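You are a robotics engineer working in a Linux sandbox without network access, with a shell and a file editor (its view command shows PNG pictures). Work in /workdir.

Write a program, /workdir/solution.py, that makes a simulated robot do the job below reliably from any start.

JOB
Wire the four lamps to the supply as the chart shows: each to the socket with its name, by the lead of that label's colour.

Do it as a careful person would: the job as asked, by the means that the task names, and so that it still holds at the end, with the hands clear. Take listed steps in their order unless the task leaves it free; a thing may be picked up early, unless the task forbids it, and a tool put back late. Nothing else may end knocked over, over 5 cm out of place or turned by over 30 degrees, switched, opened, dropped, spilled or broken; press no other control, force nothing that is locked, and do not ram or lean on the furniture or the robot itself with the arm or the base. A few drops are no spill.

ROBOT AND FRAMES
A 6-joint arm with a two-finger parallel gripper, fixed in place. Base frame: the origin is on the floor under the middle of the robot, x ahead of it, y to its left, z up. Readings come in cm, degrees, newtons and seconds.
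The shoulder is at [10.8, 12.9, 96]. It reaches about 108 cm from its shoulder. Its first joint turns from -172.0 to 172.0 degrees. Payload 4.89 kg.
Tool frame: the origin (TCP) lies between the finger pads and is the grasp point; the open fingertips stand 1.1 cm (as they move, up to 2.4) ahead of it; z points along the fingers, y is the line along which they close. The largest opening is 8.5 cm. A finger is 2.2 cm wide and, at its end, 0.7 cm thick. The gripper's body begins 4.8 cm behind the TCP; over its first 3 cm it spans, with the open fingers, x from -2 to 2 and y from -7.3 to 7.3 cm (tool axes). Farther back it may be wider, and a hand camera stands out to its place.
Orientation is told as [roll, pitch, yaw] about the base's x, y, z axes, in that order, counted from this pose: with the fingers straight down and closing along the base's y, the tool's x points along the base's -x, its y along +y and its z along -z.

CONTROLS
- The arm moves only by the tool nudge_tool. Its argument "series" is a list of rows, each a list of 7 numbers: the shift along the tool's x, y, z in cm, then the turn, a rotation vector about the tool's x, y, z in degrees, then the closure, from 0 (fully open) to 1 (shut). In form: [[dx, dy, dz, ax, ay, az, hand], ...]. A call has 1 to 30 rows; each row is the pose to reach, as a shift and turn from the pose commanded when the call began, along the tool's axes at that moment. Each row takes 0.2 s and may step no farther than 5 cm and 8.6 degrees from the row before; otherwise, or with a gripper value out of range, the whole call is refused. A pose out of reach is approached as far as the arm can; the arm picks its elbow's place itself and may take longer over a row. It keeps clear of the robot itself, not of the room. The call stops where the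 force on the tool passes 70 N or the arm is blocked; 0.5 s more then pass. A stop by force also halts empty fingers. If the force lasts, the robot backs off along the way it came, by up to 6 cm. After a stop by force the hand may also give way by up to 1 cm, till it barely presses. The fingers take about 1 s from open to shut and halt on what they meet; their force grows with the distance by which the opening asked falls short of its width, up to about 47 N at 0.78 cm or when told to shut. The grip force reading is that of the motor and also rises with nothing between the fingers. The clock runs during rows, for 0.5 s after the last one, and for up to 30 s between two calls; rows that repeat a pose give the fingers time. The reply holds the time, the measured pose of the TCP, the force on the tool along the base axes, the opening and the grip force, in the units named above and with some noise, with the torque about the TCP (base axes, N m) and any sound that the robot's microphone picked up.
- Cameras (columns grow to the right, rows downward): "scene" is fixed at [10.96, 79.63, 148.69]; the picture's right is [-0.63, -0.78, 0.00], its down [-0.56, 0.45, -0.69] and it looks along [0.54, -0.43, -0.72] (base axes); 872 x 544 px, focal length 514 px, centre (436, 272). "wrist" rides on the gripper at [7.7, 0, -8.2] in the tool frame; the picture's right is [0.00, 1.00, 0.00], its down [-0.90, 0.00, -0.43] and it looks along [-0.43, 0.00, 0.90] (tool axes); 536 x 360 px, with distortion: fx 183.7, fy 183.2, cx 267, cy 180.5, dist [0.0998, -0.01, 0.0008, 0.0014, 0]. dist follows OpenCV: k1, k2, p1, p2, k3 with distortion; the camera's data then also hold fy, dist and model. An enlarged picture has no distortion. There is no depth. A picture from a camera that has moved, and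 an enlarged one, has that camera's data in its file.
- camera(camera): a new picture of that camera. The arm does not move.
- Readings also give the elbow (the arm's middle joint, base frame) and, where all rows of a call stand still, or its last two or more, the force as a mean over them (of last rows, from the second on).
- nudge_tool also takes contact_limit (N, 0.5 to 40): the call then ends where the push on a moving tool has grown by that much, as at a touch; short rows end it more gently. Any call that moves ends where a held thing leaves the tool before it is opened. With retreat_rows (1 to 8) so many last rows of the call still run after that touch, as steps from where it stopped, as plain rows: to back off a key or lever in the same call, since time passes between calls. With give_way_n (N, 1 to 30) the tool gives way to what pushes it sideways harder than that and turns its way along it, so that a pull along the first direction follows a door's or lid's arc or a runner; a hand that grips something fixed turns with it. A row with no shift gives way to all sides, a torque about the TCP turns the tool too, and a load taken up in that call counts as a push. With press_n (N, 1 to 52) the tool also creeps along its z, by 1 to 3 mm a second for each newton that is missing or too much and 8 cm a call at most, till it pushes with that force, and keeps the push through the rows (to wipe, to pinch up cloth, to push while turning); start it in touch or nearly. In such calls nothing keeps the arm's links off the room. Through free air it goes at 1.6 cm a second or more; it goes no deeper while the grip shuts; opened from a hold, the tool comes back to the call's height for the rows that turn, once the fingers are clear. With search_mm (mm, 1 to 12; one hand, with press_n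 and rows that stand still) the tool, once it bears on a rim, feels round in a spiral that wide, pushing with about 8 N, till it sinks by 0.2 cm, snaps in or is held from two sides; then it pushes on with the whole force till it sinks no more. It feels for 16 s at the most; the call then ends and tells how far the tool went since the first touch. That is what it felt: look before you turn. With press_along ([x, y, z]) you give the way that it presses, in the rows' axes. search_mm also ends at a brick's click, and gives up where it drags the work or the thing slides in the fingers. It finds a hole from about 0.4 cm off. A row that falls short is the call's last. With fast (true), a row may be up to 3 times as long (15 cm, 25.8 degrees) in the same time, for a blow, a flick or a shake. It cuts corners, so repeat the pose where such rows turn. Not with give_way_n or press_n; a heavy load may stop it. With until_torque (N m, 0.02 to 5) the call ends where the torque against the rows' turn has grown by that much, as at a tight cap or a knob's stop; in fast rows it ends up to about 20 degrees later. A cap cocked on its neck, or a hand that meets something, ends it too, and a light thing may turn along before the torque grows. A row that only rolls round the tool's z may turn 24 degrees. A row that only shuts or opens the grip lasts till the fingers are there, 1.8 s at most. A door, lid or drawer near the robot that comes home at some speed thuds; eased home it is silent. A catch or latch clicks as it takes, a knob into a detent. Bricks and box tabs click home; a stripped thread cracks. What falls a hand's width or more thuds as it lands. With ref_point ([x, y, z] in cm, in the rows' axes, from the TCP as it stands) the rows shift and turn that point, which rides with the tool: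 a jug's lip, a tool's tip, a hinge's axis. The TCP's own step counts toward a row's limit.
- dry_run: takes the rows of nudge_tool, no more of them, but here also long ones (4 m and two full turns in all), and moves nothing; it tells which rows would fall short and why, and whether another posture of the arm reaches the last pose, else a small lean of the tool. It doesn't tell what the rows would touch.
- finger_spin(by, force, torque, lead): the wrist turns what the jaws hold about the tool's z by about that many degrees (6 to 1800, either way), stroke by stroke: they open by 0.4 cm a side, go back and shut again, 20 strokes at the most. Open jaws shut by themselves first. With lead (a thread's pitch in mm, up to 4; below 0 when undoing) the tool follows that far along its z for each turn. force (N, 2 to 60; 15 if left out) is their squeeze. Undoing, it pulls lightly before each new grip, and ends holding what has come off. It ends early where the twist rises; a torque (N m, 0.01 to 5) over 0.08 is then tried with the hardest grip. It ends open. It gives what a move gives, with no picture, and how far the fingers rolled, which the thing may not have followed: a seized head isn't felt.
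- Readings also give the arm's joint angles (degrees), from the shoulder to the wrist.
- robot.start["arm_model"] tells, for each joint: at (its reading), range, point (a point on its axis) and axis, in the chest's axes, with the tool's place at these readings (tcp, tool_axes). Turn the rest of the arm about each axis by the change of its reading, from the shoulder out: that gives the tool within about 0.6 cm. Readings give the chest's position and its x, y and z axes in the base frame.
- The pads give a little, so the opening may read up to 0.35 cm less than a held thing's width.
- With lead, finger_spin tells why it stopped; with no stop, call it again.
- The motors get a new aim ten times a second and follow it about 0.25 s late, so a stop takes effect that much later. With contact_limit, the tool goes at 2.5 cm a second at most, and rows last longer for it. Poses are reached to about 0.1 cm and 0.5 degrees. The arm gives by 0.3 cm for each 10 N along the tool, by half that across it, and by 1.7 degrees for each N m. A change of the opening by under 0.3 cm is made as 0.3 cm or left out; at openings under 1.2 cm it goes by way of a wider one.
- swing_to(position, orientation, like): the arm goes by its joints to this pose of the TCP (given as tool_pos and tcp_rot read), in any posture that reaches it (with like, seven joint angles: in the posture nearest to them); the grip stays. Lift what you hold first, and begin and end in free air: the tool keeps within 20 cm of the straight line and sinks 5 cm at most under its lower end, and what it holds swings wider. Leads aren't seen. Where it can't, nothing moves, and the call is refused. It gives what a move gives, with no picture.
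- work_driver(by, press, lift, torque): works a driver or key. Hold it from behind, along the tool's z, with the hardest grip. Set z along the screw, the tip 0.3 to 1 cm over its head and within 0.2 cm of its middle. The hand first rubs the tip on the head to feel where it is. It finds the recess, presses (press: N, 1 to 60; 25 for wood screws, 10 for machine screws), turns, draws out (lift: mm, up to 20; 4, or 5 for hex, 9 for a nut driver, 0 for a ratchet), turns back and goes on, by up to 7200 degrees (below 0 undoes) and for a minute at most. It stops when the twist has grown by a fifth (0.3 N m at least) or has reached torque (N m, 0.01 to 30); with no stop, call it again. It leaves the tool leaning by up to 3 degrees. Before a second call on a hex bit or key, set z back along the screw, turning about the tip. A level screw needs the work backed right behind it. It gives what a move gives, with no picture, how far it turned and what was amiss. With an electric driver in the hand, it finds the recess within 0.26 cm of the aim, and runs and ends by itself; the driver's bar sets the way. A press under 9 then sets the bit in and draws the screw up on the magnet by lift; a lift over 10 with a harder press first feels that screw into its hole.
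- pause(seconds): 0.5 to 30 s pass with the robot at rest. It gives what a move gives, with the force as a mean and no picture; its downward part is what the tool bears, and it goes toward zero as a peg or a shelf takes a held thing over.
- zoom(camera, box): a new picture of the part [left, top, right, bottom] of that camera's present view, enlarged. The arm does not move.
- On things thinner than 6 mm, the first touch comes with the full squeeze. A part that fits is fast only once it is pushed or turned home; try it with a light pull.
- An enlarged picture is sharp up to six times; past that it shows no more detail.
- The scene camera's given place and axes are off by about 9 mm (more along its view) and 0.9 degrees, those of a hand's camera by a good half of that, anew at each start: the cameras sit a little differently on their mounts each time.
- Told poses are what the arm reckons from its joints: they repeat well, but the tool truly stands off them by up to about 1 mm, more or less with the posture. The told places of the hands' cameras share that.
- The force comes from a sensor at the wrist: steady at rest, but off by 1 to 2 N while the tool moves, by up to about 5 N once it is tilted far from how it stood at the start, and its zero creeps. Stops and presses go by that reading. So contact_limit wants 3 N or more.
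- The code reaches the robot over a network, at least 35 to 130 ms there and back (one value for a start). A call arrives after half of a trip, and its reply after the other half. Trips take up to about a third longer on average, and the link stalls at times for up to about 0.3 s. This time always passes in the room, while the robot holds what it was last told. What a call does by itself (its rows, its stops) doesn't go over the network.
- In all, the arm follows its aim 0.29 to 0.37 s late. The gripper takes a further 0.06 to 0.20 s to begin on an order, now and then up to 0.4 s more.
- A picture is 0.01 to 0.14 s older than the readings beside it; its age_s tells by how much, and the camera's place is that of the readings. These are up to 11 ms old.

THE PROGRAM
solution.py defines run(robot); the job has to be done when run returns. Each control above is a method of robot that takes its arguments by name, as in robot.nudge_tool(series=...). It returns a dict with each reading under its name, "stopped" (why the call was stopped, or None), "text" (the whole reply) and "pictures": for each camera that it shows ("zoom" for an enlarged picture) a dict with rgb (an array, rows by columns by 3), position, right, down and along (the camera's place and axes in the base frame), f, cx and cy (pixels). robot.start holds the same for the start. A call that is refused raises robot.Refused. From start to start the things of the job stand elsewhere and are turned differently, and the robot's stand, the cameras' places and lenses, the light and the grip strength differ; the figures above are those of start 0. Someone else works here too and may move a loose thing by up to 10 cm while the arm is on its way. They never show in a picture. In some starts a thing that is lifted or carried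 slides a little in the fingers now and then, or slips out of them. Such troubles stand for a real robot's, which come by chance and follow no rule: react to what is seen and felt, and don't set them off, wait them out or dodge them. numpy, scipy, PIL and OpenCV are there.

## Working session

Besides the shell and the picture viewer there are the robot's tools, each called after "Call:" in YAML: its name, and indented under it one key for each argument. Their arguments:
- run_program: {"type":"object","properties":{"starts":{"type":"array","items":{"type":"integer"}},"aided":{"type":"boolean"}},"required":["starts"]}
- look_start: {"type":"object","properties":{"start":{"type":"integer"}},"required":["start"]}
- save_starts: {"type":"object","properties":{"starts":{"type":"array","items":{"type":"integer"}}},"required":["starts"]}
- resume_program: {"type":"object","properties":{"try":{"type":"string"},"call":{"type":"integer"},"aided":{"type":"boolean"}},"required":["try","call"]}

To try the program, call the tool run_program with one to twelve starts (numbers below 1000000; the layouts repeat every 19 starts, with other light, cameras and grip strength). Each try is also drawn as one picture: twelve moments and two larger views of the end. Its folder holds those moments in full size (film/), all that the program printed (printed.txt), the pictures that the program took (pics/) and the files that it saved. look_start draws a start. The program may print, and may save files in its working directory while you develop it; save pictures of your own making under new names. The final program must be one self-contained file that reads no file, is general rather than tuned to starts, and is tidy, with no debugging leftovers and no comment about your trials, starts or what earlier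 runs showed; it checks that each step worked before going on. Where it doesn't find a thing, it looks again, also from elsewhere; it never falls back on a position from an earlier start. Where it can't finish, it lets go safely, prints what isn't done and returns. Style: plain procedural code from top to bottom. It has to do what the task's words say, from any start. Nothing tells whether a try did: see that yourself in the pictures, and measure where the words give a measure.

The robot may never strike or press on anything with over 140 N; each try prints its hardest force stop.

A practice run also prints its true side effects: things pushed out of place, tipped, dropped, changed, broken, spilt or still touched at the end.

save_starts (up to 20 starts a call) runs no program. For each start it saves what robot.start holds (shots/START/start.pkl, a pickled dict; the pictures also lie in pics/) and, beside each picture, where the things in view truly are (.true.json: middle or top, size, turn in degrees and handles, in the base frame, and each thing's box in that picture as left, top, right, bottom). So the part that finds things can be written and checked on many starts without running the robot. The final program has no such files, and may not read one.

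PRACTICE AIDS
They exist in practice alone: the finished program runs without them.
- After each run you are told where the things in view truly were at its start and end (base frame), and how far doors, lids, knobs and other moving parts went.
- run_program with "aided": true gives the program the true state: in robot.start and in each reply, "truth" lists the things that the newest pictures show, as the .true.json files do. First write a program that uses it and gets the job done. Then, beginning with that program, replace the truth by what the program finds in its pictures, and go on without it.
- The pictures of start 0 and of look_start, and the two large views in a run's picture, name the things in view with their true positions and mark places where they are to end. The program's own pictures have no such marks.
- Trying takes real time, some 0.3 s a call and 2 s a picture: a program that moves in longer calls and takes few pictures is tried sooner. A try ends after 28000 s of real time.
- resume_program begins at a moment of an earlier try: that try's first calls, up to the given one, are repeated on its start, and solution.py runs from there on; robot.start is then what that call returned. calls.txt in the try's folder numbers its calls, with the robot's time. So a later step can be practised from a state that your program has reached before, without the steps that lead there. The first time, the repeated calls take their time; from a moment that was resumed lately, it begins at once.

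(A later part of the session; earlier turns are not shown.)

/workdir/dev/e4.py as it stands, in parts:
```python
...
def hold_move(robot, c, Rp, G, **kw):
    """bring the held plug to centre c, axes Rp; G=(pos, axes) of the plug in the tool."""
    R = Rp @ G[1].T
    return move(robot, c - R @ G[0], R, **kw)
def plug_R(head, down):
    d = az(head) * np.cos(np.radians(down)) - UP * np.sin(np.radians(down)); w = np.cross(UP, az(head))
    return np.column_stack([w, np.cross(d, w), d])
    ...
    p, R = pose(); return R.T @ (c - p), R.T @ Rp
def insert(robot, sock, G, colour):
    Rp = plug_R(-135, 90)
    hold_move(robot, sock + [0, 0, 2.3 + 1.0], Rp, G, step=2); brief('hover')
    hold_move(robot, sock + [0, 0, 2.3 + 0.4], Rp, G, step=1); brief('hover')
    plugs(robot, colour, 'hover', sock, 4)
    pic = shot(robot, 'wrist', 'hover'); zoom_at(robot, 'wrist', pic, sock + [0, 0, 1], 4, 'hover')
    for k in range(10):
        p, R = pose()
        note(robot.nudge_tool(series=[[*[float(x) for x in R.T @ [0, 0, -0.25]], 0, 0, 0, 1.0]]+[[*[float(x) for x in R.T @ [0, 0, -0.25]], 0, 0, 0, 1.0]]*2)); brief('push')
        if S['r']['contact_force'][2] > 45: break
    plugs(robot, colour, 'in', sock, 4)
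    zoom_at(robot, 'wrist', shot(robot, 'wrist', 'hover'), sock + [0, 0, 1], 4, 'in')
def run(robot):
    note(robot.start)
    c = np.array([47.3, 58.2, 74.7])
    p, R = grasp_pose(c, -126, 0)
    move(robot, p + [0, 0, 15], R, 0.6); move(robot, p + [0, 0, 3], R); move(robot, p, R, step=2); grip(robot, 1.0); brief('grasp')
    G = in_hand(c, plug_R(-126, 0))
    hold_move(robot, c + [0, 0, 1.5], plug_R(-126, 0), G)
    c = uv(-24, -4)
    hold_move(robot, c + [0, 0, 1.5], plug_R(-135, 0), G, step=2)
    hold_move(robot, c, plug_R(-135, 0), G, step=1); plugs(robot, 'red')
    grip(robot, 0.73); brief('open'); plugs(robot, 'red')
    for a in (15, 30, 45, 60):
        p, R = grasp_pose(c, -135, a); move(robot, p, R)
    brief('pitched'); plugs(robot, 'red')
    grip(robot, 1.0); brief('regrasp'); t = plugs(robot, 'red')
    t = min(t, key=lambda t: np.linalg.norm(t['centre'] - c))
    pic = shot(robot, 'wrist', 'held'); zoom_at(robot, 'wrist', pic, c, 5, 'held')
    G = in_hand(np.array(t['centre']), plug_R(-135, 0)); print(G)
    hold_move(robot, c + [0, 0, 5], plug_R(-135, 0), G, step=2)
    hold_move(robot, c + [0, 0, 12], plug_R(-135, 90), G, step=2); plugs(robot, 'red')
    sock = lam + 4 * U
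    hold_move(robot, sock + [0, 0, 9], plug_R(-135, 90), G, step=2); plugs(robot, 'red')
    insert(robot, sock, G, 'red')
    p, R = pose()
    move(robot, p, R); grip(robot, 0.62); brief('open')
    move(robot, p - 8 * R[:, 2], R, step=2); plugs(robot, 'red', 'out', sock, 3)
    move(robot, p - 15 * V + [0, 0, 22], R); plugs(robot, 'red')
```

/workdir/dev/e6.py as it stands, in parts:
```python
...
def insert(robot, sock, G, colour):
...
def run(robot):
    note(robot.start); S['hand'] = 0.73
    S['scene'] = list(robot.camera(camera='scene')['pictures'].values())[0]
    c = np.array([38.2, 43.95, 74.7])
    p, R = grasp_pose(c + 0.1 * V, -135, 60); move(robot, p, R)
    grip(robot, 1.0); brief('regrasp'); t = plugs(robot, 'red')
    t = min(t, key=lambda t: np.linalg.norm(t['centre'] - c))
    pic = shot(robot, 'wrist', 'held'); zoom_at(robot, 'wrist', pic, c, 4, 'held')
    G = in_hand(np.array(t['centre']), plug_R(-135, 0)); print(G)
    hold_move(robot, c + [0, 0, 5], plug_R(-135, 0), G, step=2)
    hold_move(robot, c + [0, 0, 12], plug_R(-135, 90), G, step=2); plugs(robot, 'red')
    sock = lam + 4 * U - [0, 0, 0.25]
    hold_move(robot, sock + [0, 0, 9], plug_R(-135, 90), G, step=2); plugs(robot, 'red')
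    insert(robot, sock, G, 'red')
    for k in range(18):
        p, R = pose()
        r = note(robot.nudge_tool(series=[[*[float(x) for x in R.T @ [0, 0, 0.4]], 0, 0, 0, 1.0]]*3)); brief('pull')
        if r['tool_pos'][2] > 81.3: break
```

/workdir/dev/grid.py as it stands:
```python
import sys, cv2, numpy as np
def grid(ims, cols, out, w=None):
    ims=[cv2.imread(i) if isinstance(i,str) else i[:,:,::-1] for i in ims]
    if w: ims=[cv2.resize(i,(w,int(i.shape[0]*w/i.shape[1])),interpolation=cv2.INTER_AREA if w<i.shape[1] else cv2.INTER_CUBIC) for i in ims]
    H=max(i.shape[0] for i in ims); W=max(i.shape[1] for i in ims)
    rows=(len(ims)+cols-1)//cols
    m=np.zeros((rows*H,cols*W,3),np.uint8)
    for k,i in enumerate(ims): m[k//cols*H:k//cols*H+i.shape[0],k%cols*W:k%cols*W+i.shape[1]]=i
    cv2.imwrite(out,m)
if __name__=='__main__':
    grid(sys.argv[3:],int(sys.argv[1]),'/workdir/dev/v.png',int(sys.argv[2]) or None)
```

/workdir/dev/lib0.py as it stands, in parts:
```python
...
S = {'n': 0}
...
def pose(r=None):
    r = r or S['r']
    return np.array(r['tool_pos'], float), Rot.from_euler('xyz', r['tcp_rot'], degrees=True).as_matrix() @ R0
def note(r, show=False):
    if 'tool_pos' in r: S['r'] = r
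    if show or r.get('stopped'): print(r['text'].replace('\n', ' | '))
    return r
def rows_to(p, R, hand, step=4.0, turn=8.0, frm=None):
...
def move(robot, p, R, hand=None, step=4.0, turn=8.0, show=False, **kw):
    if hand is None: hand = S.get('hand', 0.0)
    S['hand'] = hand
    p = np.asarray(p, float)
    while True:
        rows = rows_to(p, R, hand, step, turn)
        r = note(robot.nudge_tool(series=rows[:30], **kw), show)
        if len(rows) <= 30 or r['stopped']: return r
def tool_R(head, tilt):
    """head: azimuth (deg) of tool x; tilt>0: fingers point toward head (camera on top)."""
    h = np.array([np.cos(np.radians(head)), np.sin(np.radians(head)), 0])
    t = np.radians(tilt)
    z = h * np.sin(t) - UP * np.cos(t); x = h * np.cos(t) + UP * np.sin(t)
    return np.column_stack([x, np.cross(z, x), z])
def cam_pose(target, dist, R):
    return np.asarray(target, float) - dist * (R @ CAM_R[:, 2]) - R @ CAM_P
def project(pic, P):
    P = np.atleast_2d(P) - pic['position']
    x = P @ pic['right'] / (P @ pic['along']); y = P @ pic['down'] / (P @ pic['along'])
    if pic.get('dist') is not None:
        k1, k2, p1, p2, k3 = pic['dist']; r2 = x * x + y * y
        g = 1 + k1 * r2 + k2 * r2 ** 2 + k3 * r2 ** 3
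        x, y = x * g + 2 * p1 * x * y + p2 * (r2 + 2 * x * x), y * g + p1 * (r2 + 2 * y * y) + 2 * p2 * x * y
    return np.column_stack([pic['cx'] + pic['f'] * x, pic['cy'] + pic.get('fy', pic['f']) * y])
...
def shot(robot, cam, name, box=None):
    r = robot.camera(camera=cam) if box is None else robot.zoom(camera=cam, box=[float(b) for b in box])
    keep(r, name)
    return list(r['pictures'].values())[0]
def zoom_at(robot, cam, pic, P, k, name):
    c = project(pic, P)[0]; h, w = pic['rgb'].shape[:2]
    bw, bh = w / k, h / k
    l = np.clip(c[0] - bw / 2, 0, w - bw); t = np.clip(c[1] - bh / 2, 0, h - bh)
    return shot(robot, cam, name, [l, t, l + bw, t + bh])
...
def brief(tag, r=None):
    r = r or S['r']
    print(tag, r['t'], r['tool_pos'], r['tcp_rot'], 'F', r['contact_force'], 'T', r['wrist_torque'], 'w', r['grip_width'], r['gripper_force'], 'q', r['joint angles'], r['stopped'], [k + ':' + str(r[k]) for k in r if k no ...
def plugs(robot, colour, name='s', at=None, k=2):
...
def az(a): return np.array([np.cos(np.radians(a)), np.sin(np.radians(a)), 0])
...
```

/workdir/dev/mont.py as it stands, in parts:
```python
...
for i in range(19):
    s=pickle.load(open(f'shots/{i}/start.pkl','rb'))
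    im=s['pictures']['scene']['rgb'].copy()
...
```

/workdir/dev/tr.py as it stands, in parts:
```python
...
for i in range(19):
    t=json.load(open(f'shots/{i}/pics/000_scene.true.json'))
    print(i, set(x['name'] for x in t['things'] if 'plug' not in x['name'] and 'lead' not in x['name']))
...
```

View /workdir/dev/v.png

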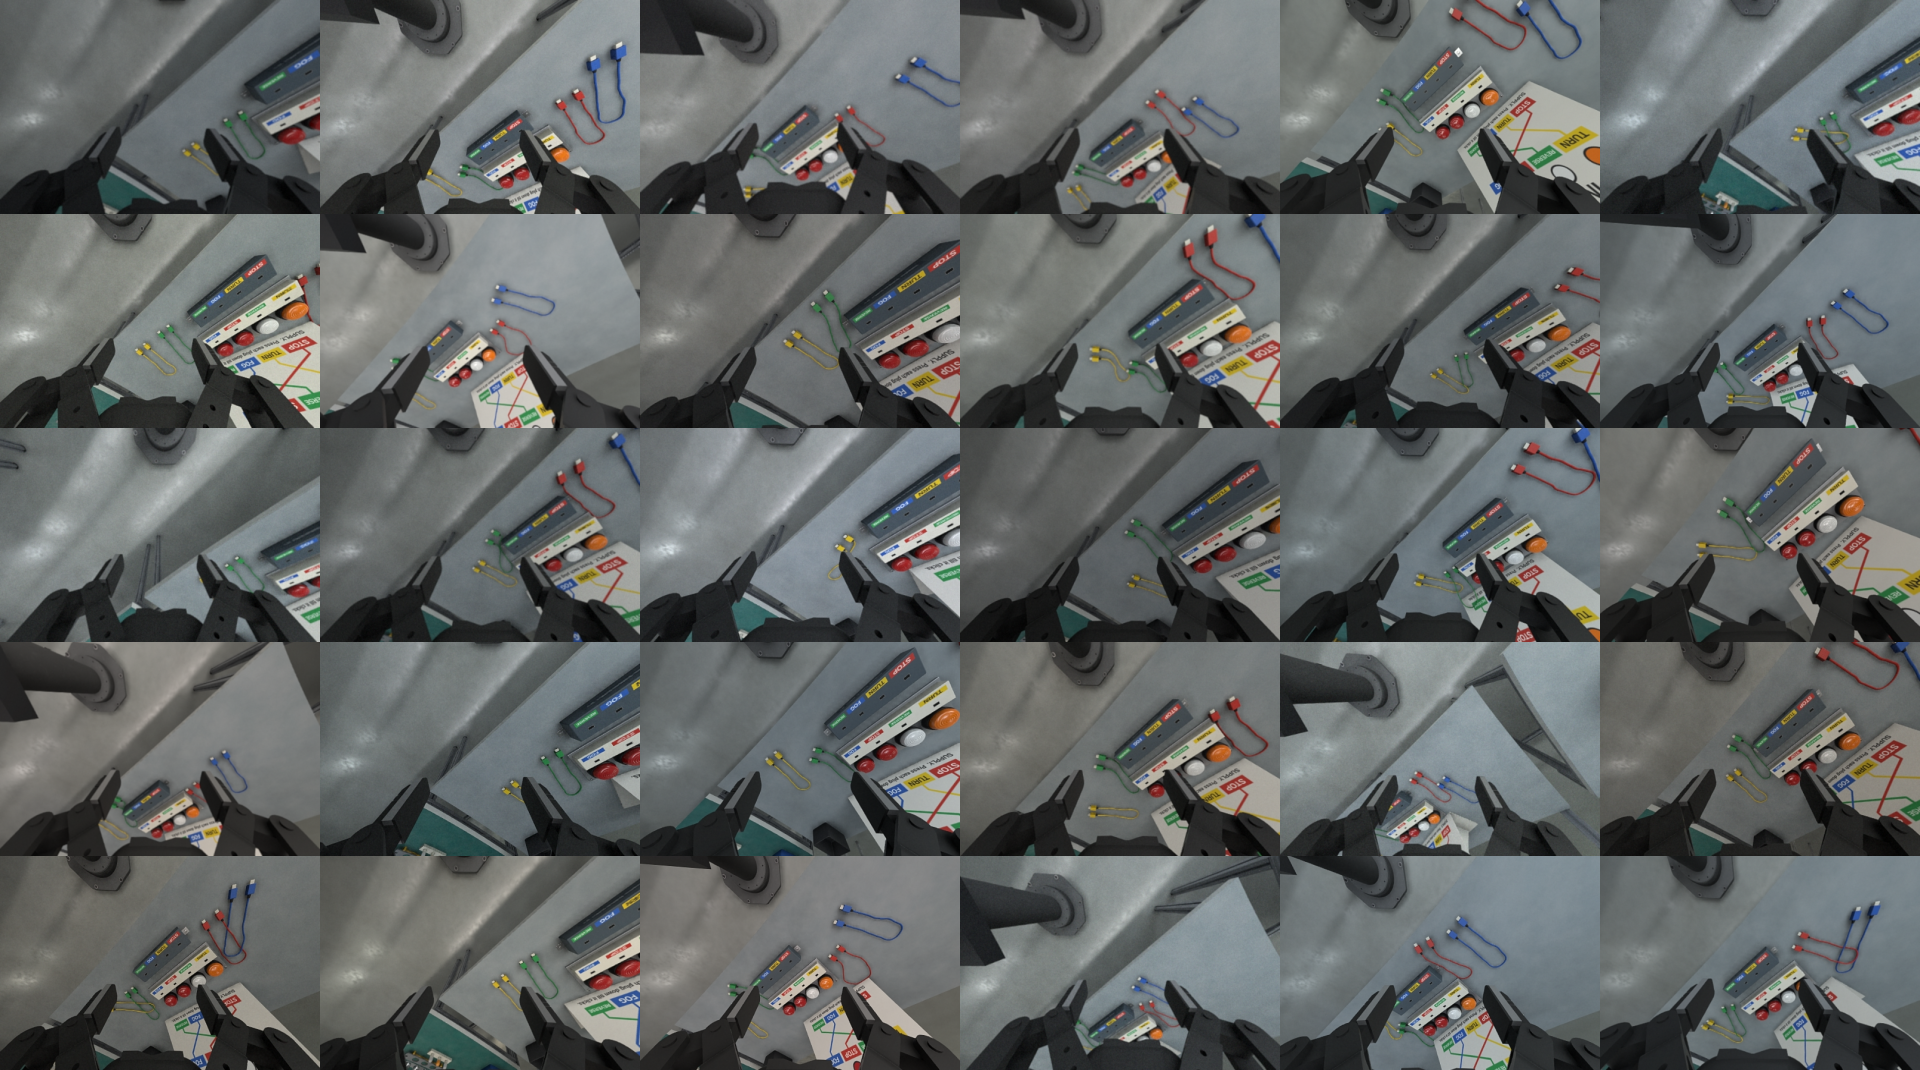

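```bash
cd /workdir; mkdir -p src; cat > src/a_base.py <<'E'
"""Wire four lamps to the supply, each by the lead of its label's colour.

Units are cm, degrees and newtons. A plug's axes are its width, its thickness
and the way its nose points; its place is the middle of its coloured body.
"""
from itertools import permutations, product

import cv2
import numpy as np
from scipy.ndimage import map_coordinates
from scipy.optimize import least_squares
from scipy.spatial.transform import Rotation

UP = np.array([0.0, 0.0, 1.0])
HUES = {"red": (2, 13), "yellow": (51, 13), "green": (136, 24), "blue": (-138, 22)}

# The two socket strips: socket pitch, label size, label-to-socket distance, height over the bench.
STRIPS = {
    "supply": {"pitch": 6.0, "label": (5.25, 1.54), "reach": 3.19, "height": 4.2},
    "lamp": {"pitch": 8.0, "label": (5.96, 1.47), "reach": 2.81, "height": 3.4},
}

# The plug: half sizes of body and nose, and the length of nose and sleeve.
BODY = np.array([0.9, 0.7, 1.3])
NOSE = np.array([0.58, 0.33, 0.5])
STUB = 1.0
CORD = 42.0

# The hand: jaw stroke, fingertip ahead of the TCP, half a finger's width, camera place and axes.
STROKE, TIP, PAD = 8.5, 2.43, 1.1
EYE = np.array([7.7, 0.0, -8.2])
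EYE_AXES = np.array([[0.0, -0.9022, -0.4313], [1.0, 0.0, 0.0], [0.0, -0.4313, 0.9022]])

# What is known about this start; filled in as the robot looks and moves.
world = {}


# ---------------------------------------------------------------- geometry

def unit(v):
    v = np.asarray(v, float)
    return v / (np.linalg.norm(v, axis=-1, keepdims=True) + 1e-12)


def heading(degrees):
    a = np.radians(degrees)
    return np.stack([np.cos(a), np.sin(a), 0 * a], -1)


def azimuth(v):
    return np.degrees(np.arctan2(v[..., 1], v[..., 0]))


def turned(vector):
    return Rotation.from_rotvec(vector, degrees=True).as_matrix()


def angle_between(a, b):
    return np.degrees(np.arccos(np.clip(np.sum(unit(a) * unit(b), -1), -1, 1)))


def tool_axes(head, slant):
    """Camera toward the azimuth head; the fingers swing that way from straight down by slant."""
    h, a = heading(head), np.radians(slant)
    z = h * np.sin(a) - UP * np.cos(a)
    x = h * np.cos(a) + UP * np.sin(a)
    return np.column_stack([x, np.cross(z, x), z])


# ---------------------------------------------------------------- pictures

def view_of(picture):
    """A picture with its camera as told: place, axes as columns, lens."""
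    axes = np.column_stack([picture["right"], picture["down"], picture["along"]])
    left, _, right = np.linalg.svd(axes)
    dist = picture.get("dist")
    return {"rgb": np.ascontiguousarray(picture["rgb"]), "at": np.array(picture["position"], float),
            "axes": left @ right, "f": np.array([picture["f"], picture.get("fy", picture["f"])]),
            "c": np.array([picture["cx"], picture["cy"]]),
            "dist": None if dist is None else np.array(dist, float), "maps": {}}


def remounted(view, mount):
    """The view with its camera shifted and turned on its mount."""
    return {**view, "at": view["at"] + view["axes"] @ mount[:3], "axes": view["axes"] @ turned(mount[3:])}


def project(view, points):
    q = (np.asarray(points, float) - view["at"]) @ view["axes"]
    depth = np.maximum(q[..., 2], 1e-3)
    x, y = q[..., 0] / depth, q[..., 1] / depth
    if view["dist"] is not None:
        k1, k2, p1, p2, k3 = view["dist"]
        r2 = np.minimum(x * x + y * y, 4.0)
        g = 1 + r2 * (k1 + r2 * (k2 + r2 * k3))
        x, y = (x * g + 2 * p1 * x * y + p2 * (r2 + 2 * x * x),
                y * g + p1 * (r2 + 2 * y * y) + 2 * p2 * x * y)
    return np.stack([x, y], -1) * view["f"] + view["c"]


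def rays(view, pixels):
    q = (np.asarray(pixels, float).reshape(-1, 2) - view["c"]) / view["f"]
    if view["dist"] is not None:
        q = cv2.undistortPointsIter(q[:, None], np.eye(3), view["dist"], None, None, (3, 30, 1e-6))[:, 0]
    return unit(np.column_stack([q, np.ones(len(q))]) @ view["axes"].T)


def on_level(view, pixels, z):
    d = rays(view, pixels)
    return view["at"] + d * ((z - view["at"][2]) / np.minimum(d[:, 2], -1e-3))[:, None]


def in_picture(view, pixels, margin=0):
    size = np.array(view["rgb"].shape[1::-1])
    return np.all((pixels >= margin) & (pixels <= size - 1 - margin), -1)


def sample(image, pixels):
    return map_coordinates(image, [pixels[..., 1], pixels[..., 0]], order=1, mode="nearest")


def colour_map(view, colour):
    """Per pixel: how saturated it is in that colour, 0 for other hues."""
    if not view["maps"]:
        f = cv2.GaussianBlur(view["rgb"].astype(np.float32), (0, 0), 0.7)
        few = f[::4, ::4].reshape(-1, 3)
        grey = few[(np.ptp(few, axis=1) < 0.2 * few.max(1)) & (few.max(1) > 60)]
        if len(grey) > 200:
            cast = grey.mean(0)
            f = f * (cast.mean() / cast)
        a, b = f[..., 0] - (f[..., 1] + f[..., 2]) / 2, (f[..., 1] - f[..., 2]) * 0.866
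        hue, chroma = np.degrees(np.arctan2(b, a)), np.hypot(a, b)
        view["maps"]["light"] = f.mean(-1)
        view["maps"]["any"] = chroma / (f.max(-1) + 15)
        for name, (middle, spread) in HUES.items():
            off = np.abs((hue - middle + 180) % 360 - 180)
            view["maps"][name] = view["maps"]["any"] * np.clip((spread - off) / 4 + 0.5, 0, 1)
    return view["maps"][colour]


def patches(mask, least):
    """Convex outlines of a mask's patches, with their middles."""
    found = []
    for contour in cv2.findContours(mask.astype(np.uint8), cv2.RETR_EXTERNAL, cv2.CHAIN_APPROX_NONE)[0]:
        hull = cv2.convexHull(contour)
        m = cv2.moments(hull)
        if m["m00"] >= least:
            found.append((np.array([m["m10"], m["m01"]]) / m["m00"], hull[:, 0].astype(float)))
    return found

E
cat > src/b_strips.py <<'E'

# ---------------------------------------------------------------- the socket strips

def label_rows(view):
    """Evenly spaced rows of the four label colours, laid on a level 100 cm under the camera."""
    spots = {}
    for colour in HUES:
        strength = colour_map(view, colour)
        middles = []
        for threshold in (0.2, 0.32):
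            mask = cv2.morphologyEx((strength > threshold).astype(np.uint8), cv2.MORPH_CLOSE, np.ones((3, 3)))
            middles += [middle for middle, _ in patches(mask, 12)]
        if not middles:
            return []
        spots[colour] = on_level(view, np.array(middles), view["at"][2] - 100)[:, :2]
    rows = []
    for order in permutations(HUES):
        first, last = spots[order[0]][:, None], spots[order[3]][None]
        pitch = np.linalg.norm(last - first, axis=-1) / 3
        miss = sum(np.linalg.norm((first + (last - first) * k / 3)[:, :, None] - spots[order[k]], axis=-1).min(-1)
                   for k in (1, 2)) / (pitch + 1e-6)
        for i, j in np.argwhere((miss < 0.22) & (pitch > 3) & (pitch < 40)):
            rows.append({"order": order, "middle": (first[i, 0] + last[0, j]) / 2, "pitch": pitch[i, j],
                         "along": unit(last[0, j] - first[i, 0]), "miss": miss[i, j]})
    return rows


def find_strips(view):
    """Rough places of the supply and the lamp strip from one picture, or None."""
    best, least = None, 0.6
    wide, narrow = STRIPS["lamp"]["pitch"], STRIPS["supply"]["pitch"]
    for lamp, supply in permutations(label_rows(view), 2):
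        along = lamp["along"]
        gap = (lamp["middle"] - supply["middle"]) * wide / lamp["pitch"]
        ratio = supply["pitch"] / lamp["pitch"] * wide / narrow
        skew = np.linalg.norm(supply["along"] - along)
        if abs(ratio - 1.02) > 0.09 or skew > 0.15 or abs(gap @ along) > 8:
            continue
        cost = lamp["miss"] + supply["miss"] + 3 * abs(ratio - 1.02) + skew
        if 8 < gap @ [-along[1], along[0]] < 22 and cost < least:
            best, least = {"lamp": lamp, "supply": supply}, cost
    if best is None:
        return None
    drop = 100 * wide / best["lamp"]["pitch"] + STRIPS["lamp"]["height"]
    strips = {}
    for name, row in best.items():
        down = drop - STRIPS[name]["height"]
        middle = view["at"][:2] + (row["middle"] - view["at"][:2]) * down / 100
        strips[name] = {"order": row["order"], "middle": np.r_[middle, view["at"][2] - down],
                        "yaw": float(azimuth(row["along"]))}
    return strips


def strip_point(strip, along, across, up=0.0):
    """A point told from the middle of a strip's label row."""
    return (strip["middle"] + np.multiply.outer(along, heading(strip["yaw"]))
            + np.multiply.outer(across, heading(strip["yaw"] + 90)) + np.multiply.outer(up, UP))


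def place_in_row(name, strip, colour):
    return (strip["order"].index(colour) - 1.5) * STRIPS[name]["pitch"]


def label_corners(name, strip, colour):
    length, width = STRIPS[name]["label"]
    return strip_point(strip, place_in_row(name, strip, colour) + np.array([-1, 1, 1, -1]) * length / 2,
                       np.array([-1, -1, 1, 1]) * width / 2)


def socket_of(name, colour):
    strip = world["strips"][name]
    return strip_point(strip, place_in_row(name, strip, colour), STRIPS[name]["reach"])

E
cat > dev/load.py <<'E'
import glob, pickle, json, sys, time
sys.path.insert(0,'/workdir/dev')
from grid import grid
exec(compile(''.join(open(f).read() for f in sorted(glob.glob('/workdir/src/*.py'))),'sol','exec'))
np.set_printoptions(precision=2,suppress=True,linewidth=200)
E
cat > dev/t.py <<'E'
exec(open('/workdir/dev/load.py').read())
ims=[]; L={}
for i in range(38):
    s=pickle.load(open(f'shots/{i}/start.pkl','rb')); v=view_of(s['pictures']['scene'])
    t=time.time(); st=find_strips(v); t=time.time()-t
    if st is None: print(i,'none'); continue
    a,b=st['supply'],st['lamp']
    z=b['middle'][2]
    for k,q in st.items():
        q['middle']=v['at']+(q['middle']-v['at'])*(v['at'][2]-74-STRIPS[k]['height'])/(v['at'][2]-q['middle'][2])
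    g=b['middle']-a['middle']; o=strip_point(a,0,3.2); U=heading(a['yaw']); V=heading(a['yaw']+90)
    P=[x['centre'] for x in json.load(open(f'shots/{i}/pics/000_scene.true.json'))['things'] if 'plug' in x['name']]
    P=(np.array(P)-o)@np.c_[U,V]
    if i<19: print(i,o[:2],round(z,1),round(a['yaw']),round(b['yaw']),np.array([g@U,g@V]),''.join(c[0] for c in a['order']+b['order']),'base',np.round((np.array([6,0,0])-o)@np.c_[U,V]),np.round(P.reshape(4,2,2).mean(1)).astype(int).tolist())
    else: print(i,round(z,1),np.array([g@U,g@V]),round(t,2),end='; ')
    L[i]=st
    if i<19:
        gu,gv=np.meshgrid(np.arange(-65,65,.28),np.arange(45,-28,-.28)); G=o+gu[...,None]*U+gv[...,None]*V; G[...,2]=74
        q=project(v,G).astype(np.float32); im=cv2.remap(v['rgb'],q[...,0],q[...,1],cv2.INTER_LINEAR)
        for k in (-20,-10,0,10,20,30): im[int((45-k)/.28),::4]=(255,0,255)
        for k in range(-60,61,20): im[::4,int((k+65)/.28)]=(255,0,255)
        cv2.putText(im,str(i),(5,25),0,.9,(255,255,0),2); ims.append(im)
pickle.dump(L,open('dev/layouts.pkl','wb'))
grid(ims,4,'dev/v.png')
E
python3 dev/t.py
```

```text
0 [58.09 29.51] 76.4 -45 -45 [ 0.09 12.65] rybgygrb base [-16. -58.] [[-38, 3], [-26, 13], [20, 4], [39, 5]]
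1 [49.25 43.41] 78.0 -45 -45 [-0.1 13. ] rybgygrb base [  0. -61.] [[-35, -1], [-24, 4], [24, 4], [37, -7]]
2 none
3 [57.2  36.17] 77.8 -45 -45 [-0.16 12.97] rybgygrb base [-11. -62.] [[-31, 7], [-24, -4], [25, -1], [38, 6]]
4 none
5 [57.15 45.28] 77.9 -44 -44 [-0.87 13.54] rybgygrb base [ -5. -68.] [[-36, 1], [-26, 2], [20, 2], [34, 0]]
6 [48.67 53.66] 75.4 -45 -45 [-0.13 12.7 ] rybgygrb base [  7. -68.] [[-30, 0], [-17, 11], [28, -5], [41, -5]]
7 [52.27 30.42] 76.4 -46 -46 [-0.03 12.78] rybgygrb base [-10. -54.] [[-34, -1], [-24, 10], [23, -9], [37, 3]]
8 [48.7  50.23] 76.9 -46 -46 [-0.13 12.95] rybgygrb base [  6. -66.] [[-24, -6], [-18, 5], [16, -11], [32, -8]]
9 [53.66 40.08] 77.6 -45 -45 [ 0.1 12.9] rybgygrb base [ -6. -62.] [[-29, -7], [-17, -11], [23, 10], [29, -6]]
10 [53.37 39.62] 76.7 -46 -46 [-0.16 12.85] rybgygrb base [ -4. -62.] [[-41, 9], [-22, 4], [23, 7], [39, 7]]
11 [56.71 29.79] 78.9 -46 -46 [-0.16 13.  ] rybgygrb base [-14. -57.] [[-34, 4], [-24, 6], [23, -5], [37, 14]]
12 none
13 none
14 [54.42 46.11] 77.2 -45 -45 [ 0.05 12.77] rybgygrb base [ -2. -67.] [[-26, -8], [-27, 6], [25, 10], [20, -1]]
15 none
16 [57.2  38.71] 79.9 -45 -45 [-0.26 13.4 ] rybgygrb base [ -9. -64.] [[-34, -4], [-21, -9], [22, 8], [36, 1]]
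17 [48.91 30.29] 74.5 -45 -45 [ 0.11 12.69] rybgygrb base [ -9. -52.] [[-46, 11], [-35, 9], [13, -9], [33, -5]]
18 [54.68 48.23] 78.8 -45 -45 [-0.06 13.18] rybgygrb base [ -0. -69.] [[-37, 3], [-20, 8], [13, -11], [29, -10]]
19 none
20 none
21 79.0 [-0.69 13.57] 0.18; 22 76.1 [ 0.02 12.9 ] 0.18; 23 77.9 [ 0.08 12.92] 0.18; 24 78.2 [ 0.06 12.92] 0.22; 25 78.0 [ 0.06 12.99] 0.19; 26 76.9 [ 0.08 12.85] 0.17; 27 77.5 [ 0.19 12.73] 0.19; 28 none
29 80.1 [ 0.03 13.11] 0.21; 30 76.6 [ 0.1  12.87] 0.19; 31 78.6 [ 0.01 12.82] 0.18; 32 none
33 79.1 [-0.13 13.14] 0.3; 34 79.1 [ 0.05 13.22] 0.27; 35 79.5 [-0.04 13.18] 0.28; 36 78.1 [-0.29 13.23] 0.28; 37 none
```

View /workdir/dev/v.png

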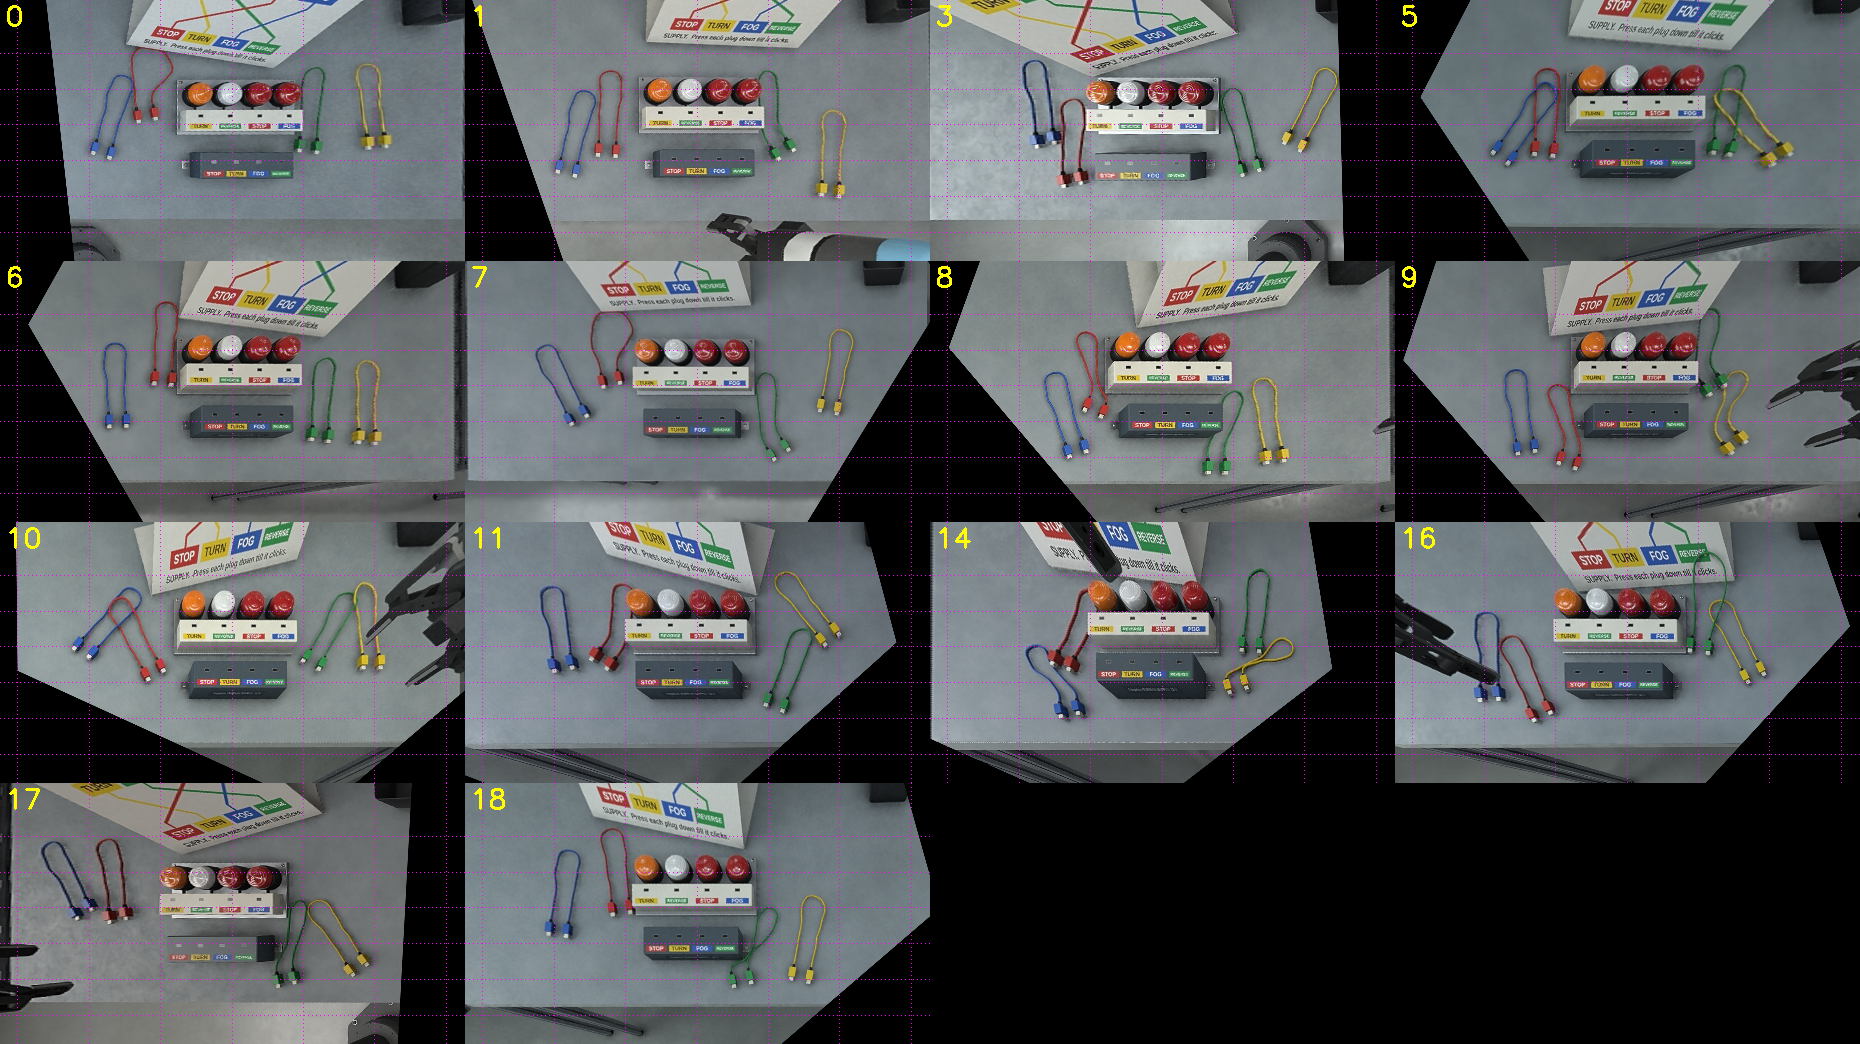

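```bash
cd /workdir; head -12 runs/008_start0/calls.txt | tr '\n' ';'; sed -n 16,32p runs/008_start0/calls.txt | tr '\n' ';'; python3 - <<'E'
s=open('dev/e4.py').read()
i=s.index('def insert(')
s=s[:i]+'''def run(robot):
    note(robot.start); S['hand'] = 1.0
    G = (np.array([-0.576, 0.0, 2.253]), np.array([[0, .8678, .497], [-1, 0, 0], [0, -.497, .8678]]))
    sock = np.array([69.3, 35.43, 77.4])
    def trial(du, dv, pitch, yaw, search):
        Rp = plug_R(-135 + yaw, 90 + pitch)
        tip = sock + du * U + dv * V + [0, 0, 0.3]
        hold_move(robot, tip - 2.3 * Rp[:, 2], Rp, G, step=1)
        hold_move(robot, tip - 2.3 * Rp[:, 2], Rp, G, step=1)
        p, R = pose(); t = S['r']['t']
        if search: r = robot.nudge_tool(series=[[0, 0, 0, 0, 0, 0, 1.0]] * 3, press_n=30, search_mm=search, press_along=[float(x) for x in R.T @ -UP])
        else:
            r = robot.nudge_tool(series=rows_to(p - [0, 0, 2.1], R, 1.0, step=0.25))
        S['r'] = r; q = pose()[0] - p
        print((du, dv, pitch, yaw, search), 'went', np.round([q @ U, q @ V, q[2]], 2), 'F', r['contact_force'], r.get('heard'), round(r['t'] - t, 1), 's', r['stopped'], [k + ':' + str(r[k]) for k in r if k not in robot.start and k not in ('heard', 'mean force')])
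        p, R = pose()
        r = note(robot.nudge_tool(series=rows_to(p + [0, 0, 2.8], R, 1.0, step=0.4)))
    for a in [(0, 0, 0, 0, 0), (0, .1, 0, 0, 0), (0, .2, 0, 0, 0), (0, -.1, 0, 0, 0), (0, -.2, 0, 0, 0), (.1, 0, 0, 0, 0), (-.2, 0, 0, 0, 0), (0, 0, 4, 0, 0), (0, 0, -4, 0, 0), (0, 0, -8, 0, 0), (0, 0, 0, 6, 0),
              (0, 0, 0, 0, 4), (0, .3, 0, 0, 4), (.1, -.3, 0, 0, 4), (.1, .2, -4, 2, 4), (0, -.2, 4, 0, 4)]:
        trial(*a)
    hold_move(robot, sock + [0, 0, 2.6], plug_R(-135, 90), G, step=1)
    plugs(robot, 'red')
'''
open('dev/e7.py','w').write(s)
E
cat dev/lib0.py dev/e7.py > solution.py
```

```text
1 5.0 s nudge_tool;2 7.4 s nudge_tool;3 8.5 s nudge_tool;4 10.1 s nudge_tool;5 11.0 s nudge_tool;6 13.5 s nudge_tool;7 14.6 s nudge_tool;8 14.8 s camera;9 16.1 s nudge_tool;10 16.2 s camera;11 17.5 s nudge_tool;12 18.6 s nudge_tool;16 21.3 s camera;17 22.3 s nudge_tool;18 23.8 s nudge_tool;19 23.9 s camera;20 24.1 s camera;21 24.2 s zoom;22 25.6 s nudge_tool;23 28.7 s nudge_tool;24 28.9 s camera;25 33.0 s nudge_tool;26 33.1 s camera;27 34.6 s nudge_tool;28 35.6 s nudge_tool;29 35.7 s zoom;30 35.8 s camera;31 36.0 s zoom;32 37.3 s nudge_tool;
```

Call:
resume_program:
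  try: "runs/008_start0"
  call: 28
  aided: true

```text
start 0: the program ran to its end; ended at 195 s after 66 calls; force stops 0; side effects: bi red plug supply is still touched; picture: runs/010_start0/film.png
truly, at the start (base frame, cm): blue test lead middle [44.8, 64.2, 74.3]; blue plug middle [32.5, 60.3, 74.7], turned -62.0 degrees; blue plug middle [34.8, 56.1, 74.7], turned -62.0 degrees; red test lead middle [58.2, 64.2, 74.3]; red plug middle [47.3, 58.2, 74.7], turned -36.0 degrees; red plug middle [51.2, 55.4, 74.7], turned -36.0 degrees; green test lead middle [85.2, 26.1, 74.3]; green plug middle [73.8, 20.1, 74.7], turned -51.0 degrees; green plug middle [76.8, 16.3, 74.7], turned -51.0 degrees; yellow test lead middle [97.7, 15.3, 74.3]; yellow plug middle [87.8, 7.1, 74.7], turned -40.0 degrees; yellow plug middle [91.5, 4.1, 74.7], turned -40.0 degrees
truly, at the end (base frame, cm): blue test lead middle [44.8, 64.2, 74.3]; blue plug middle [32.5, 60.3, 74.7], turned -62.0 degrees; blue plug middle [34.8, 56.1, 74.7], turned -62.0 degrees; red test lead middle [67.3, 41.7, 80.2]; red plug middle [69.2, 35.4, 80.1], turned -45.0 degrees; red plug middle [51.0, 46.2, 76.0], turned -60.0 degrees; green test lead middle [85.2, 26.1, 74.3]; green plug middle [73.8, 20.1, 74.7], turned -51.0 degrees; yellow test lead middle [97.7, 15.3, 74.3]; yellow plug middle [91.5, 4.1, 74.7], turned -40.0 degrees; wiring chart middle [79.4, 63.1, 87.3], turned -54.0 degrees
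(0, 0, 0, 0, 0) went [ 0.05 -0.02 -1.37] F [-1.5, -3.4, 16.0] snap 2.5 s None []
(0, 0.1, 0, 0, 0) went [ 0.1  -0.04 -1.22] F [-2.4, -3.2, 16.0] snap 2.6 s None []
(0, 0.2, 0, 0, 0) went [ 0.01 -0.08 -0.4 ] F [-6.3, -2.9, 36.5] None 2.5 s None []
(0, -0.1, 0, 0, 0) went [ 0.01 -0.04 -0.22] F [-7.6, 0.1, 39.4] None 2.5 s None []
(0, -0.2, 0, 0, 0) went [-0.01 -0.07 -0.24] F [-6.2, -1.9, 36.8] None 2.5 s None []
(0.1, 0, 0, 0, 0) went [-0.05 -0.01 -1.25] F [-1.7, 0.6, 15.7] snap 2.5 s None []
(-0.2, 0, 0, 0, 0) went [ 0.05 -0.08 -0.3 ] F [-6.4, -3.2, 36.3] None 2.6 s None []
(0, 0, 4, 0, 0) went [ 0.02 -0.08 -0.27] F [-6.8, -4.6, 37.3] None 2.6 s None []
(0, 0, -4, 0, 0) went [ 0.04 -0.01 -0.91] F [-4.9, -2.0, 24.3] None 2.5 s None []
(0, 0, -8, 0, 0) went [ 0.04 -0.08 -0.36] F [-8.0, -3.5, 36.4] None 2.5 s None []
(0, 0, 0, 6, 0) went [ 0.06 -0.09 -0.31] F [-9.6, -4.6, 37.3] None 2.5 s None []
(0, 0, 0, 0, 4) went [ 0.1  -0.08 -1.4 ] F [-7.1, -5.3, 9.4] snap 4.3 s stopped in row 3: it sank and bears again, or is held from two sides; the commanded pose is now the measured one ['the tool went since the first touch:[-0.05, -0.05, -0.7]', 'stopped in row 3:it sank and bears again, or is held from two sides; the commanded pose is now the measured one']
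(0, 0.3, 0, 0, 4) went [ 0.01 -0.28 -0.64] F [-1.1, -1.9, 22.2] None 17.7 s None ['the tool went since the first touch:[-0.21, -0.2, -0.22]']
(0.1, -0.3, 0, 0, 4) went [-0.59  0.34 -0.45] F [-3.4, -3.0, 8.4] None 17.5 s None ['the tool went since the first touch:[-0.21, 0.66, -0.02]']
(0.1, 0.2, -4, 2, 4) went [-0.13  0.07 -0.72] F [-2.4, -2.4, 1.3] None 7.7 s stopped in row 3: it sank and bears again, or is held from two sides; the commanded pose is now the measured one ['the tool went since the first touch:[-0.05, 0.05, -0.19]', 'stopped in row 3:it sank and bears again, or is held from two sides; the commanded pose is now the measured one']
(0, -0.2, 4, 0, 4) went [ 0.67 -0.15 -0.42] F [2.2, -3.3, 8.8] None 17.5 s None ['the tool went since the first touch:[0.33, -0.54, -0.01]']
    s [([69.2, 35.4, 80.1], -45.0, 8), ([51.0, 46.2, 76.0], -60.0, 53)]
```

```bash
cd /workdir; d=$(ls -d runs/* | tail -1); cut -c1-330 $d/printed.txt | head -40
```

```text
(0, 0, 0, 0, 0) went [ 0.05 -0.02 -1.37] F [-1.5, -3.4, 16.0] snap 2.5 s None []
(0, 0.1, 0, 0, 0) went [ 0.1  -0.04 -1.22] F [-2.4, -3.2, 16.0] snap 2.6 s None []
(0, 0.2, 0, 0, 0) went [ 0.01 -0.08 -0.4 ] F [-6.3, -2.9, 36.5] None 2.5 s None []
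(0, -0.1, 0, 0, 0) went [ 0.01 -0.04 -0.22] F [-7.6, 0.1, 39.4] None 2.5 s None []
(0, -0.2, 0, 0, 0) went [-0.01 -0.07 -0.24] F [-6.2, -1.9, 36.8] None 2.5 s None []
(0.1, 0, 0, 0, 0) went [-0.05 -0.01 -1.25] F [-1.7, 0.6, 15.7] snap 2.5 s None []
(-0.2, 0, 0, 0, 0) went [ 0.05 -0.08 -0.3 ] F [-6.4, -3.2, 36.3] None 2.6 s None []
(0, 0, 4, 0, 0) went [ 0.02 -0.08 -0.27] F [-6.8, -4.6, 37.3] None 2.6 s None []
(0, 0, -4, 0, 0) went [ 0.04 -0.01 -0.91] F [-4.9, -2.0, 24.3] None 2.5 s None []
(0, 0, -8, 0, 0) went [ 0.04 -0.08 -0.36] F [-8.0, -3.5, 36.4] None 2.5 s None []
(0, 0, 0, 6, 0) went [ 0.06 -0.09 -0.31] F [-9.6, -4.6, 37.3] None 2.5 s None []
(0, 0, 0, 0, 4) went [ 0.1  -0.08 -1.4 ] F [-7.1, -5.3, 9.4] snap 4.3 s stopped in row 3: it sank and bears again, or is held from two sides; the commanded pose is now the measured one ['the tool went since the first touch:[-0.05, -0.05, -0.7]', 'stopped in row 3:it sank and bears again, or is held from two sides; the commanded 
(0, 0.3, 0, 0, 4) went [ 0.01 -0.28 -0.64] F [-1.1, -1.9, 22.2] None 17.7 s None ['the tool went since the first touch:[-0.21, -0.2, -0.22]']
(0.1, -0.3, 0, 0, 4) went [-0.59  0.34 -0.45] F [-3.4, -3.0, 8.4] None 17.5 s None ['the tool went since the first touch:[-0.21, 0.66, -0.02]']
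(0.1, 0.2, -4, 2, 4) went [-0.13  0.07 -0.72] F [-2.4, -2.4, 1.3] None 7.7 s stopped in row 3: it sank and bears again, or is held from two sides; the commanded pose is now the measured one ['the tool went since the first touch:[-0.05, 0.05, -0.19]', 'stopped in row 3:it sank and bears again, or is held from two sides; the comma
(0, -0.2, 4, 0, 4) went [ 0.67 -0.15 -0.42] F [2.2, -3.3, 8.8] None 17.5 s None ['the tool went since the first touch:[0.33, -0.54, -0.01]']
    s [([69.2, 35.4, 80.1], -45.0, 8), ([51.0, 46.2, 76.0], -60.0, 53)]
```

```bash
cd /workdir; cat > dev/e8.py <<'E'
def run(robot):
    note(robot.start)
    U, V = az(-45), az(45)
    c = np.array([60, 34, 77.8])
    move(robot, [55, 30, 100], tool_R(-135, 0), 0.0)
    for head, tilt, d in [(-135, 25, 30), (-135, -12, 26), (-60, 0, 26), (-210, 0, 26), (-135, 38, 24)]:
        R = tool_R(head, tilt)
        if head == -210: move(robot, cam_pose(c, d, tool_R(-135, 0)), tool_R(-135, 0))
        r = move(robot, cam_pose(c, d, R), R, 0.0); note(robot.pause(seconds=0.5))
        pic = shot(robot, 'wrist', 'over')
        z = zoom_at(robot, 'wrist', pic, c, 1.7, 'cal')
    R = tool_R(-135, 20)
    for s, name in ((np.array([57.59, 29.40, 78.2]) - 3 * U, 'sup'), (np.array([66.46, 38.29, 77.4]) - 4 * U, 'lam')):
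        move(robot, cam_pose(s - 1.5 * V, 16.5, R), R); note(robot.pause(seconds=0.5))
        zoom_at(robot, 'wrist', shot(robot, 'wrist', 'over'), s - 1.5 * V, 5.5, name)
    move(robot, [50, 40, 98], tool_R(-135, 0))
    c = np.array([34.8, 56.1, 74.7])
    for head, tilt in [(-152, 25.5), (-152, -15), (-80, -15), (-62, 45), (28-360+100, -10)]:
        R = tool_R(head, tilt)
        if head < -200: move(robot, cam_pose(c, 20, tool_R(-150, 0)), tool_R(-150, 0))
        move(robot, cam_pose(c, 17, R), R); note(robot.pause(seconds=0.5)); brief('view')
        zoom_at(robot, 'wrist', shot(robot, 'wrist', 'over'), c, 6, 'plug')
E
cat dev/lib0.py dev/e8.py > solution.py
```

```text
(no output)
```

Call:
run_program:
  starts: [0,19]
  aided: true

```text
start 0: the program ran to its end; ended at 55 s after 52 calls; force stops 0; side effects: none; picture: runs/011_start0/film.png
truly, at the start (base frame, cm): blue test lead middle [44.8, 64.2, 74.3]; blue plug middle [32.5, 60.3, 74.7], turned -62.0 degrees; blue plug middle [34.8, 56.1, 74.7], turned -62.0 degrees; red test lead middle [58.2, 64.2, 74.3]; red plug middle [47.3, 58.2, 74.7], turned -36.0 degrees; red plug middle [51.2, 55.4, 74.7], turned -36.0 degrees; green test lead middle [85.2, 26.1, 74.3]; green plug middle [73.8, 20.1, 74.7], turned -51.0 degrees; green plug middle [76.8, 16.3, 74.7], turned -51.0 degrees; yellow test lead middle [97.7, 15.3, 74.3]; yellow plug middle [87.8, 7.1, 74.7], turned -40.0 degrees; yellow plug middle [91.5, 4.1, 74.7], turned -40.0 degrees
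truly, at the end (base frame, cm): blue test lead middle [44.8, 64.2, 74.3]; blue plug middle [32.5, 60.3, 74.7], turned -62.0 degrees; blue plug middle [34.8, 56.1, 74.7], turned -62.0 degrees; red test lead middle [58.2, 64.2, 74.3]; red plug middle [47.3, 58.2, 74.7], turned -36.0 degrees; red plug middle [51.2, 55.4, 74.7], turned -36.0 degrees; green test lead middle [85.2, 26.1, 74.3]; green plug middle [73.8, 20.1, 74.7], turned -51.0 degrees; green plug middle [76.8, 16.3, 74.7], turned -51.0 degrees; yellow test lead middle [97.7, 15.3, 74.3]; yellow plug middle [87.8, 7.1, 74.7], turned -40.0 degrees; yellow plug middle [91.5, 4.1, 74.7], turned -40.0 degrees; wiring chart middle [79.4, 63.1, 87.3], turned -54.0 degrees
view 34.8 [37.76, 57.66, 80.99] [-0.2, 25.5, 27.9] F [0.1, 0.5, -0.3] T [-0.06, 0.02, 0.04] w 8.53 0.1 q [46.5, 45.3, 0.0, 73.7, 94.5, 82.2, 16.9] None ['mean force:[0.14, 0.29, -0.32]']
view 38.1 [33.54, 55.38, 81.69] [0.1, -15.2, 28.0] F [0.1, 0.3, 0.8] T [-0.06, 0.04, -0.03] w 8.53 0.0 q [53.6, 29.2, 0.0, 111.7, 154.8, 96.4, 24.8] None ['mean force:[0.18, 0.36, 0.65]']
view 42.0 [35.03, 54.62, 81.66] [0.4, -15.2, 99.8] F [-0.4, -0.3, -0.1] T [0.03, -0.05, -0.03] w 8.53 0.1 q [44.4, 28.4, 0.0, 111.3, 148.1, 77.3, -54.5] None ['mean force:[-0.33, -0.32, 0.02]']
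view 46.6 [32.35, 60.75, 79.54] [-0.3, 45.1, 118.1] F [1.5, -0.2, 1.6] T [0.17, 0.26, -0.13] w 8.53 0.1 q [66.6, 53.6, 0.0, 65.9, 87.8, 123.9, -41.7] None ['mean force:[1.65, -0.1, 1.54]']
view 55.1 [34.23, 56.82, 81.89] [0.1, -9.9, -52.1] F [-0.2, -0.1, 0.6] T [0.04, -0.02, -0.02] w 8.53 0.0 q [55.1, 34.0, 0.0, 95.6, 126.7, 99.5, 107.4] None ['mean force:[-0.27, -0.26, 0.58]']

start 19: the program ran to its end; ended at 56 s after 52 calls; force stops 0; side effects: none; picture: runs/011_start19/film.png
truly, at the start (base frame, cm): blue test lead middle [44.8, 64.2, 74.3]; blue plug middle [32.5, 60.3, 74.7], turned -62.0 degrees; blue plug middle [34.8, 56.1, 74.7], turned -62.0 degrees; red test lead middle [58.2, 64.2, 74.3]; red plug middle [47.3, 58.2, 74.7], turned -36.0 degrees; red plug middle [51.2, 55.4, 74.7], turned -36.0 degrees; green test lead middle [85.2, 26.1, 74.3]; green plug middle [73.8, 20.1, 74.7], turned -51.0 degrees; green plug middle [76.8, 16.3, 74.7], turned -51.0 degrees; yellow test lead middle [97.7, 15.3, 74.3]; yellow plug middle [87.8, 7.1, 74.7], turned -40.0 degrees; yellow plug middle [91.5, 4.1, 74.7], turned -40.0 degrees
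truly, at the end (base frame, cm): blue test lead middle [44.8, 64.2, 74.3]; blue plug middle [32.5, 60.3, 74.7], turned -62.0 degrees; blue plug middle [34.8, 56.1, 74.7], turned -62.0 degrees; red test lead middle [58.2, 64.2, 74.3]; red plug middle [47.3, 58.2, 74.7], turned -36.0 degrees; red plug middle [51.2, 55.4, 74.7], turned -36.0 degrees; green test lead middle [85.2, 26.1, 74.3]; green plug middle [73.8, 20.1, 74.7], turned -51.0 degrees; green plug middle [76.8, 16.3, 74.7], turned -51.0 degrees; yellow test lead middle [97.7, 15.3, 74.3]; yellow plug middle [87.8, 7.1, 74.7], turned -40.0 degrees; yellow plug middle [91.5, 4.1, 74.7], turned -40.0 degrees; wiring chart middle [79.4, 63.1, 87.3], turned -54.0 degrees
view 36.2 [37.87, 57.71, 80.95] [0.0, 25.7, 28.2] F [0.5, -0.2, 2.4] T [0.02, -0.08, -0.04] w 8.53 0.1 q [46.4, 45.5, 0.0, 73.3, 94.2, 82.2, 16.5] None ['mean force:[0.33, -0.24, 2.29]']
view 39.9 [33.47, 55.43, 81.71] [-0.2, -15.2, 27.8] F [0.7, -0.9, -2.0] T [0.25, 0.02, 0.04] w 8.53 0.1 q [53.8, 29.3, 0.0, 111.5, 154.4, 96.8, 25.2] None ['mean force:[0.35, -0.73, -2.16]']
view 44.1 [35.03, 54.65, 81.68] [0.1, -15.0, 100.0] F [-0.9, -1.2, -1.6] T [0.24, -0.1, -0.03] w 8.53 0.1 q [44.5, 28.4, 0.0, 111.1, 148.0, 77.6, -54.6] None ['mean force:[-0.85, -1.06, -1.3]']
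view 47.9 [32.33, 60.82, 79.49] [0.1, 44.7, 118.2] F [2.4, 1.3, 0.7] T [0.01, 0.27, -0.34] w 8.53 0.0 q [66.5, 53.6, 0.0, 65.8, 87.8, 123.4, -41.9] None ['mean force:[2.49, 1.29, 1.0]']
view 55.8 [34.19, 56.79, 81.78] [0.0, -10.0, -52.1] F [0.5, -0.4, -0.5] T [0.08, 0.05, -0.02] w 8.53 0.0 q [55.1, 34.1, 0.0, 95.7, 126.8, 99.6, 107.4] None ['mean force:[0.39, -0.25, -0.28]']
```

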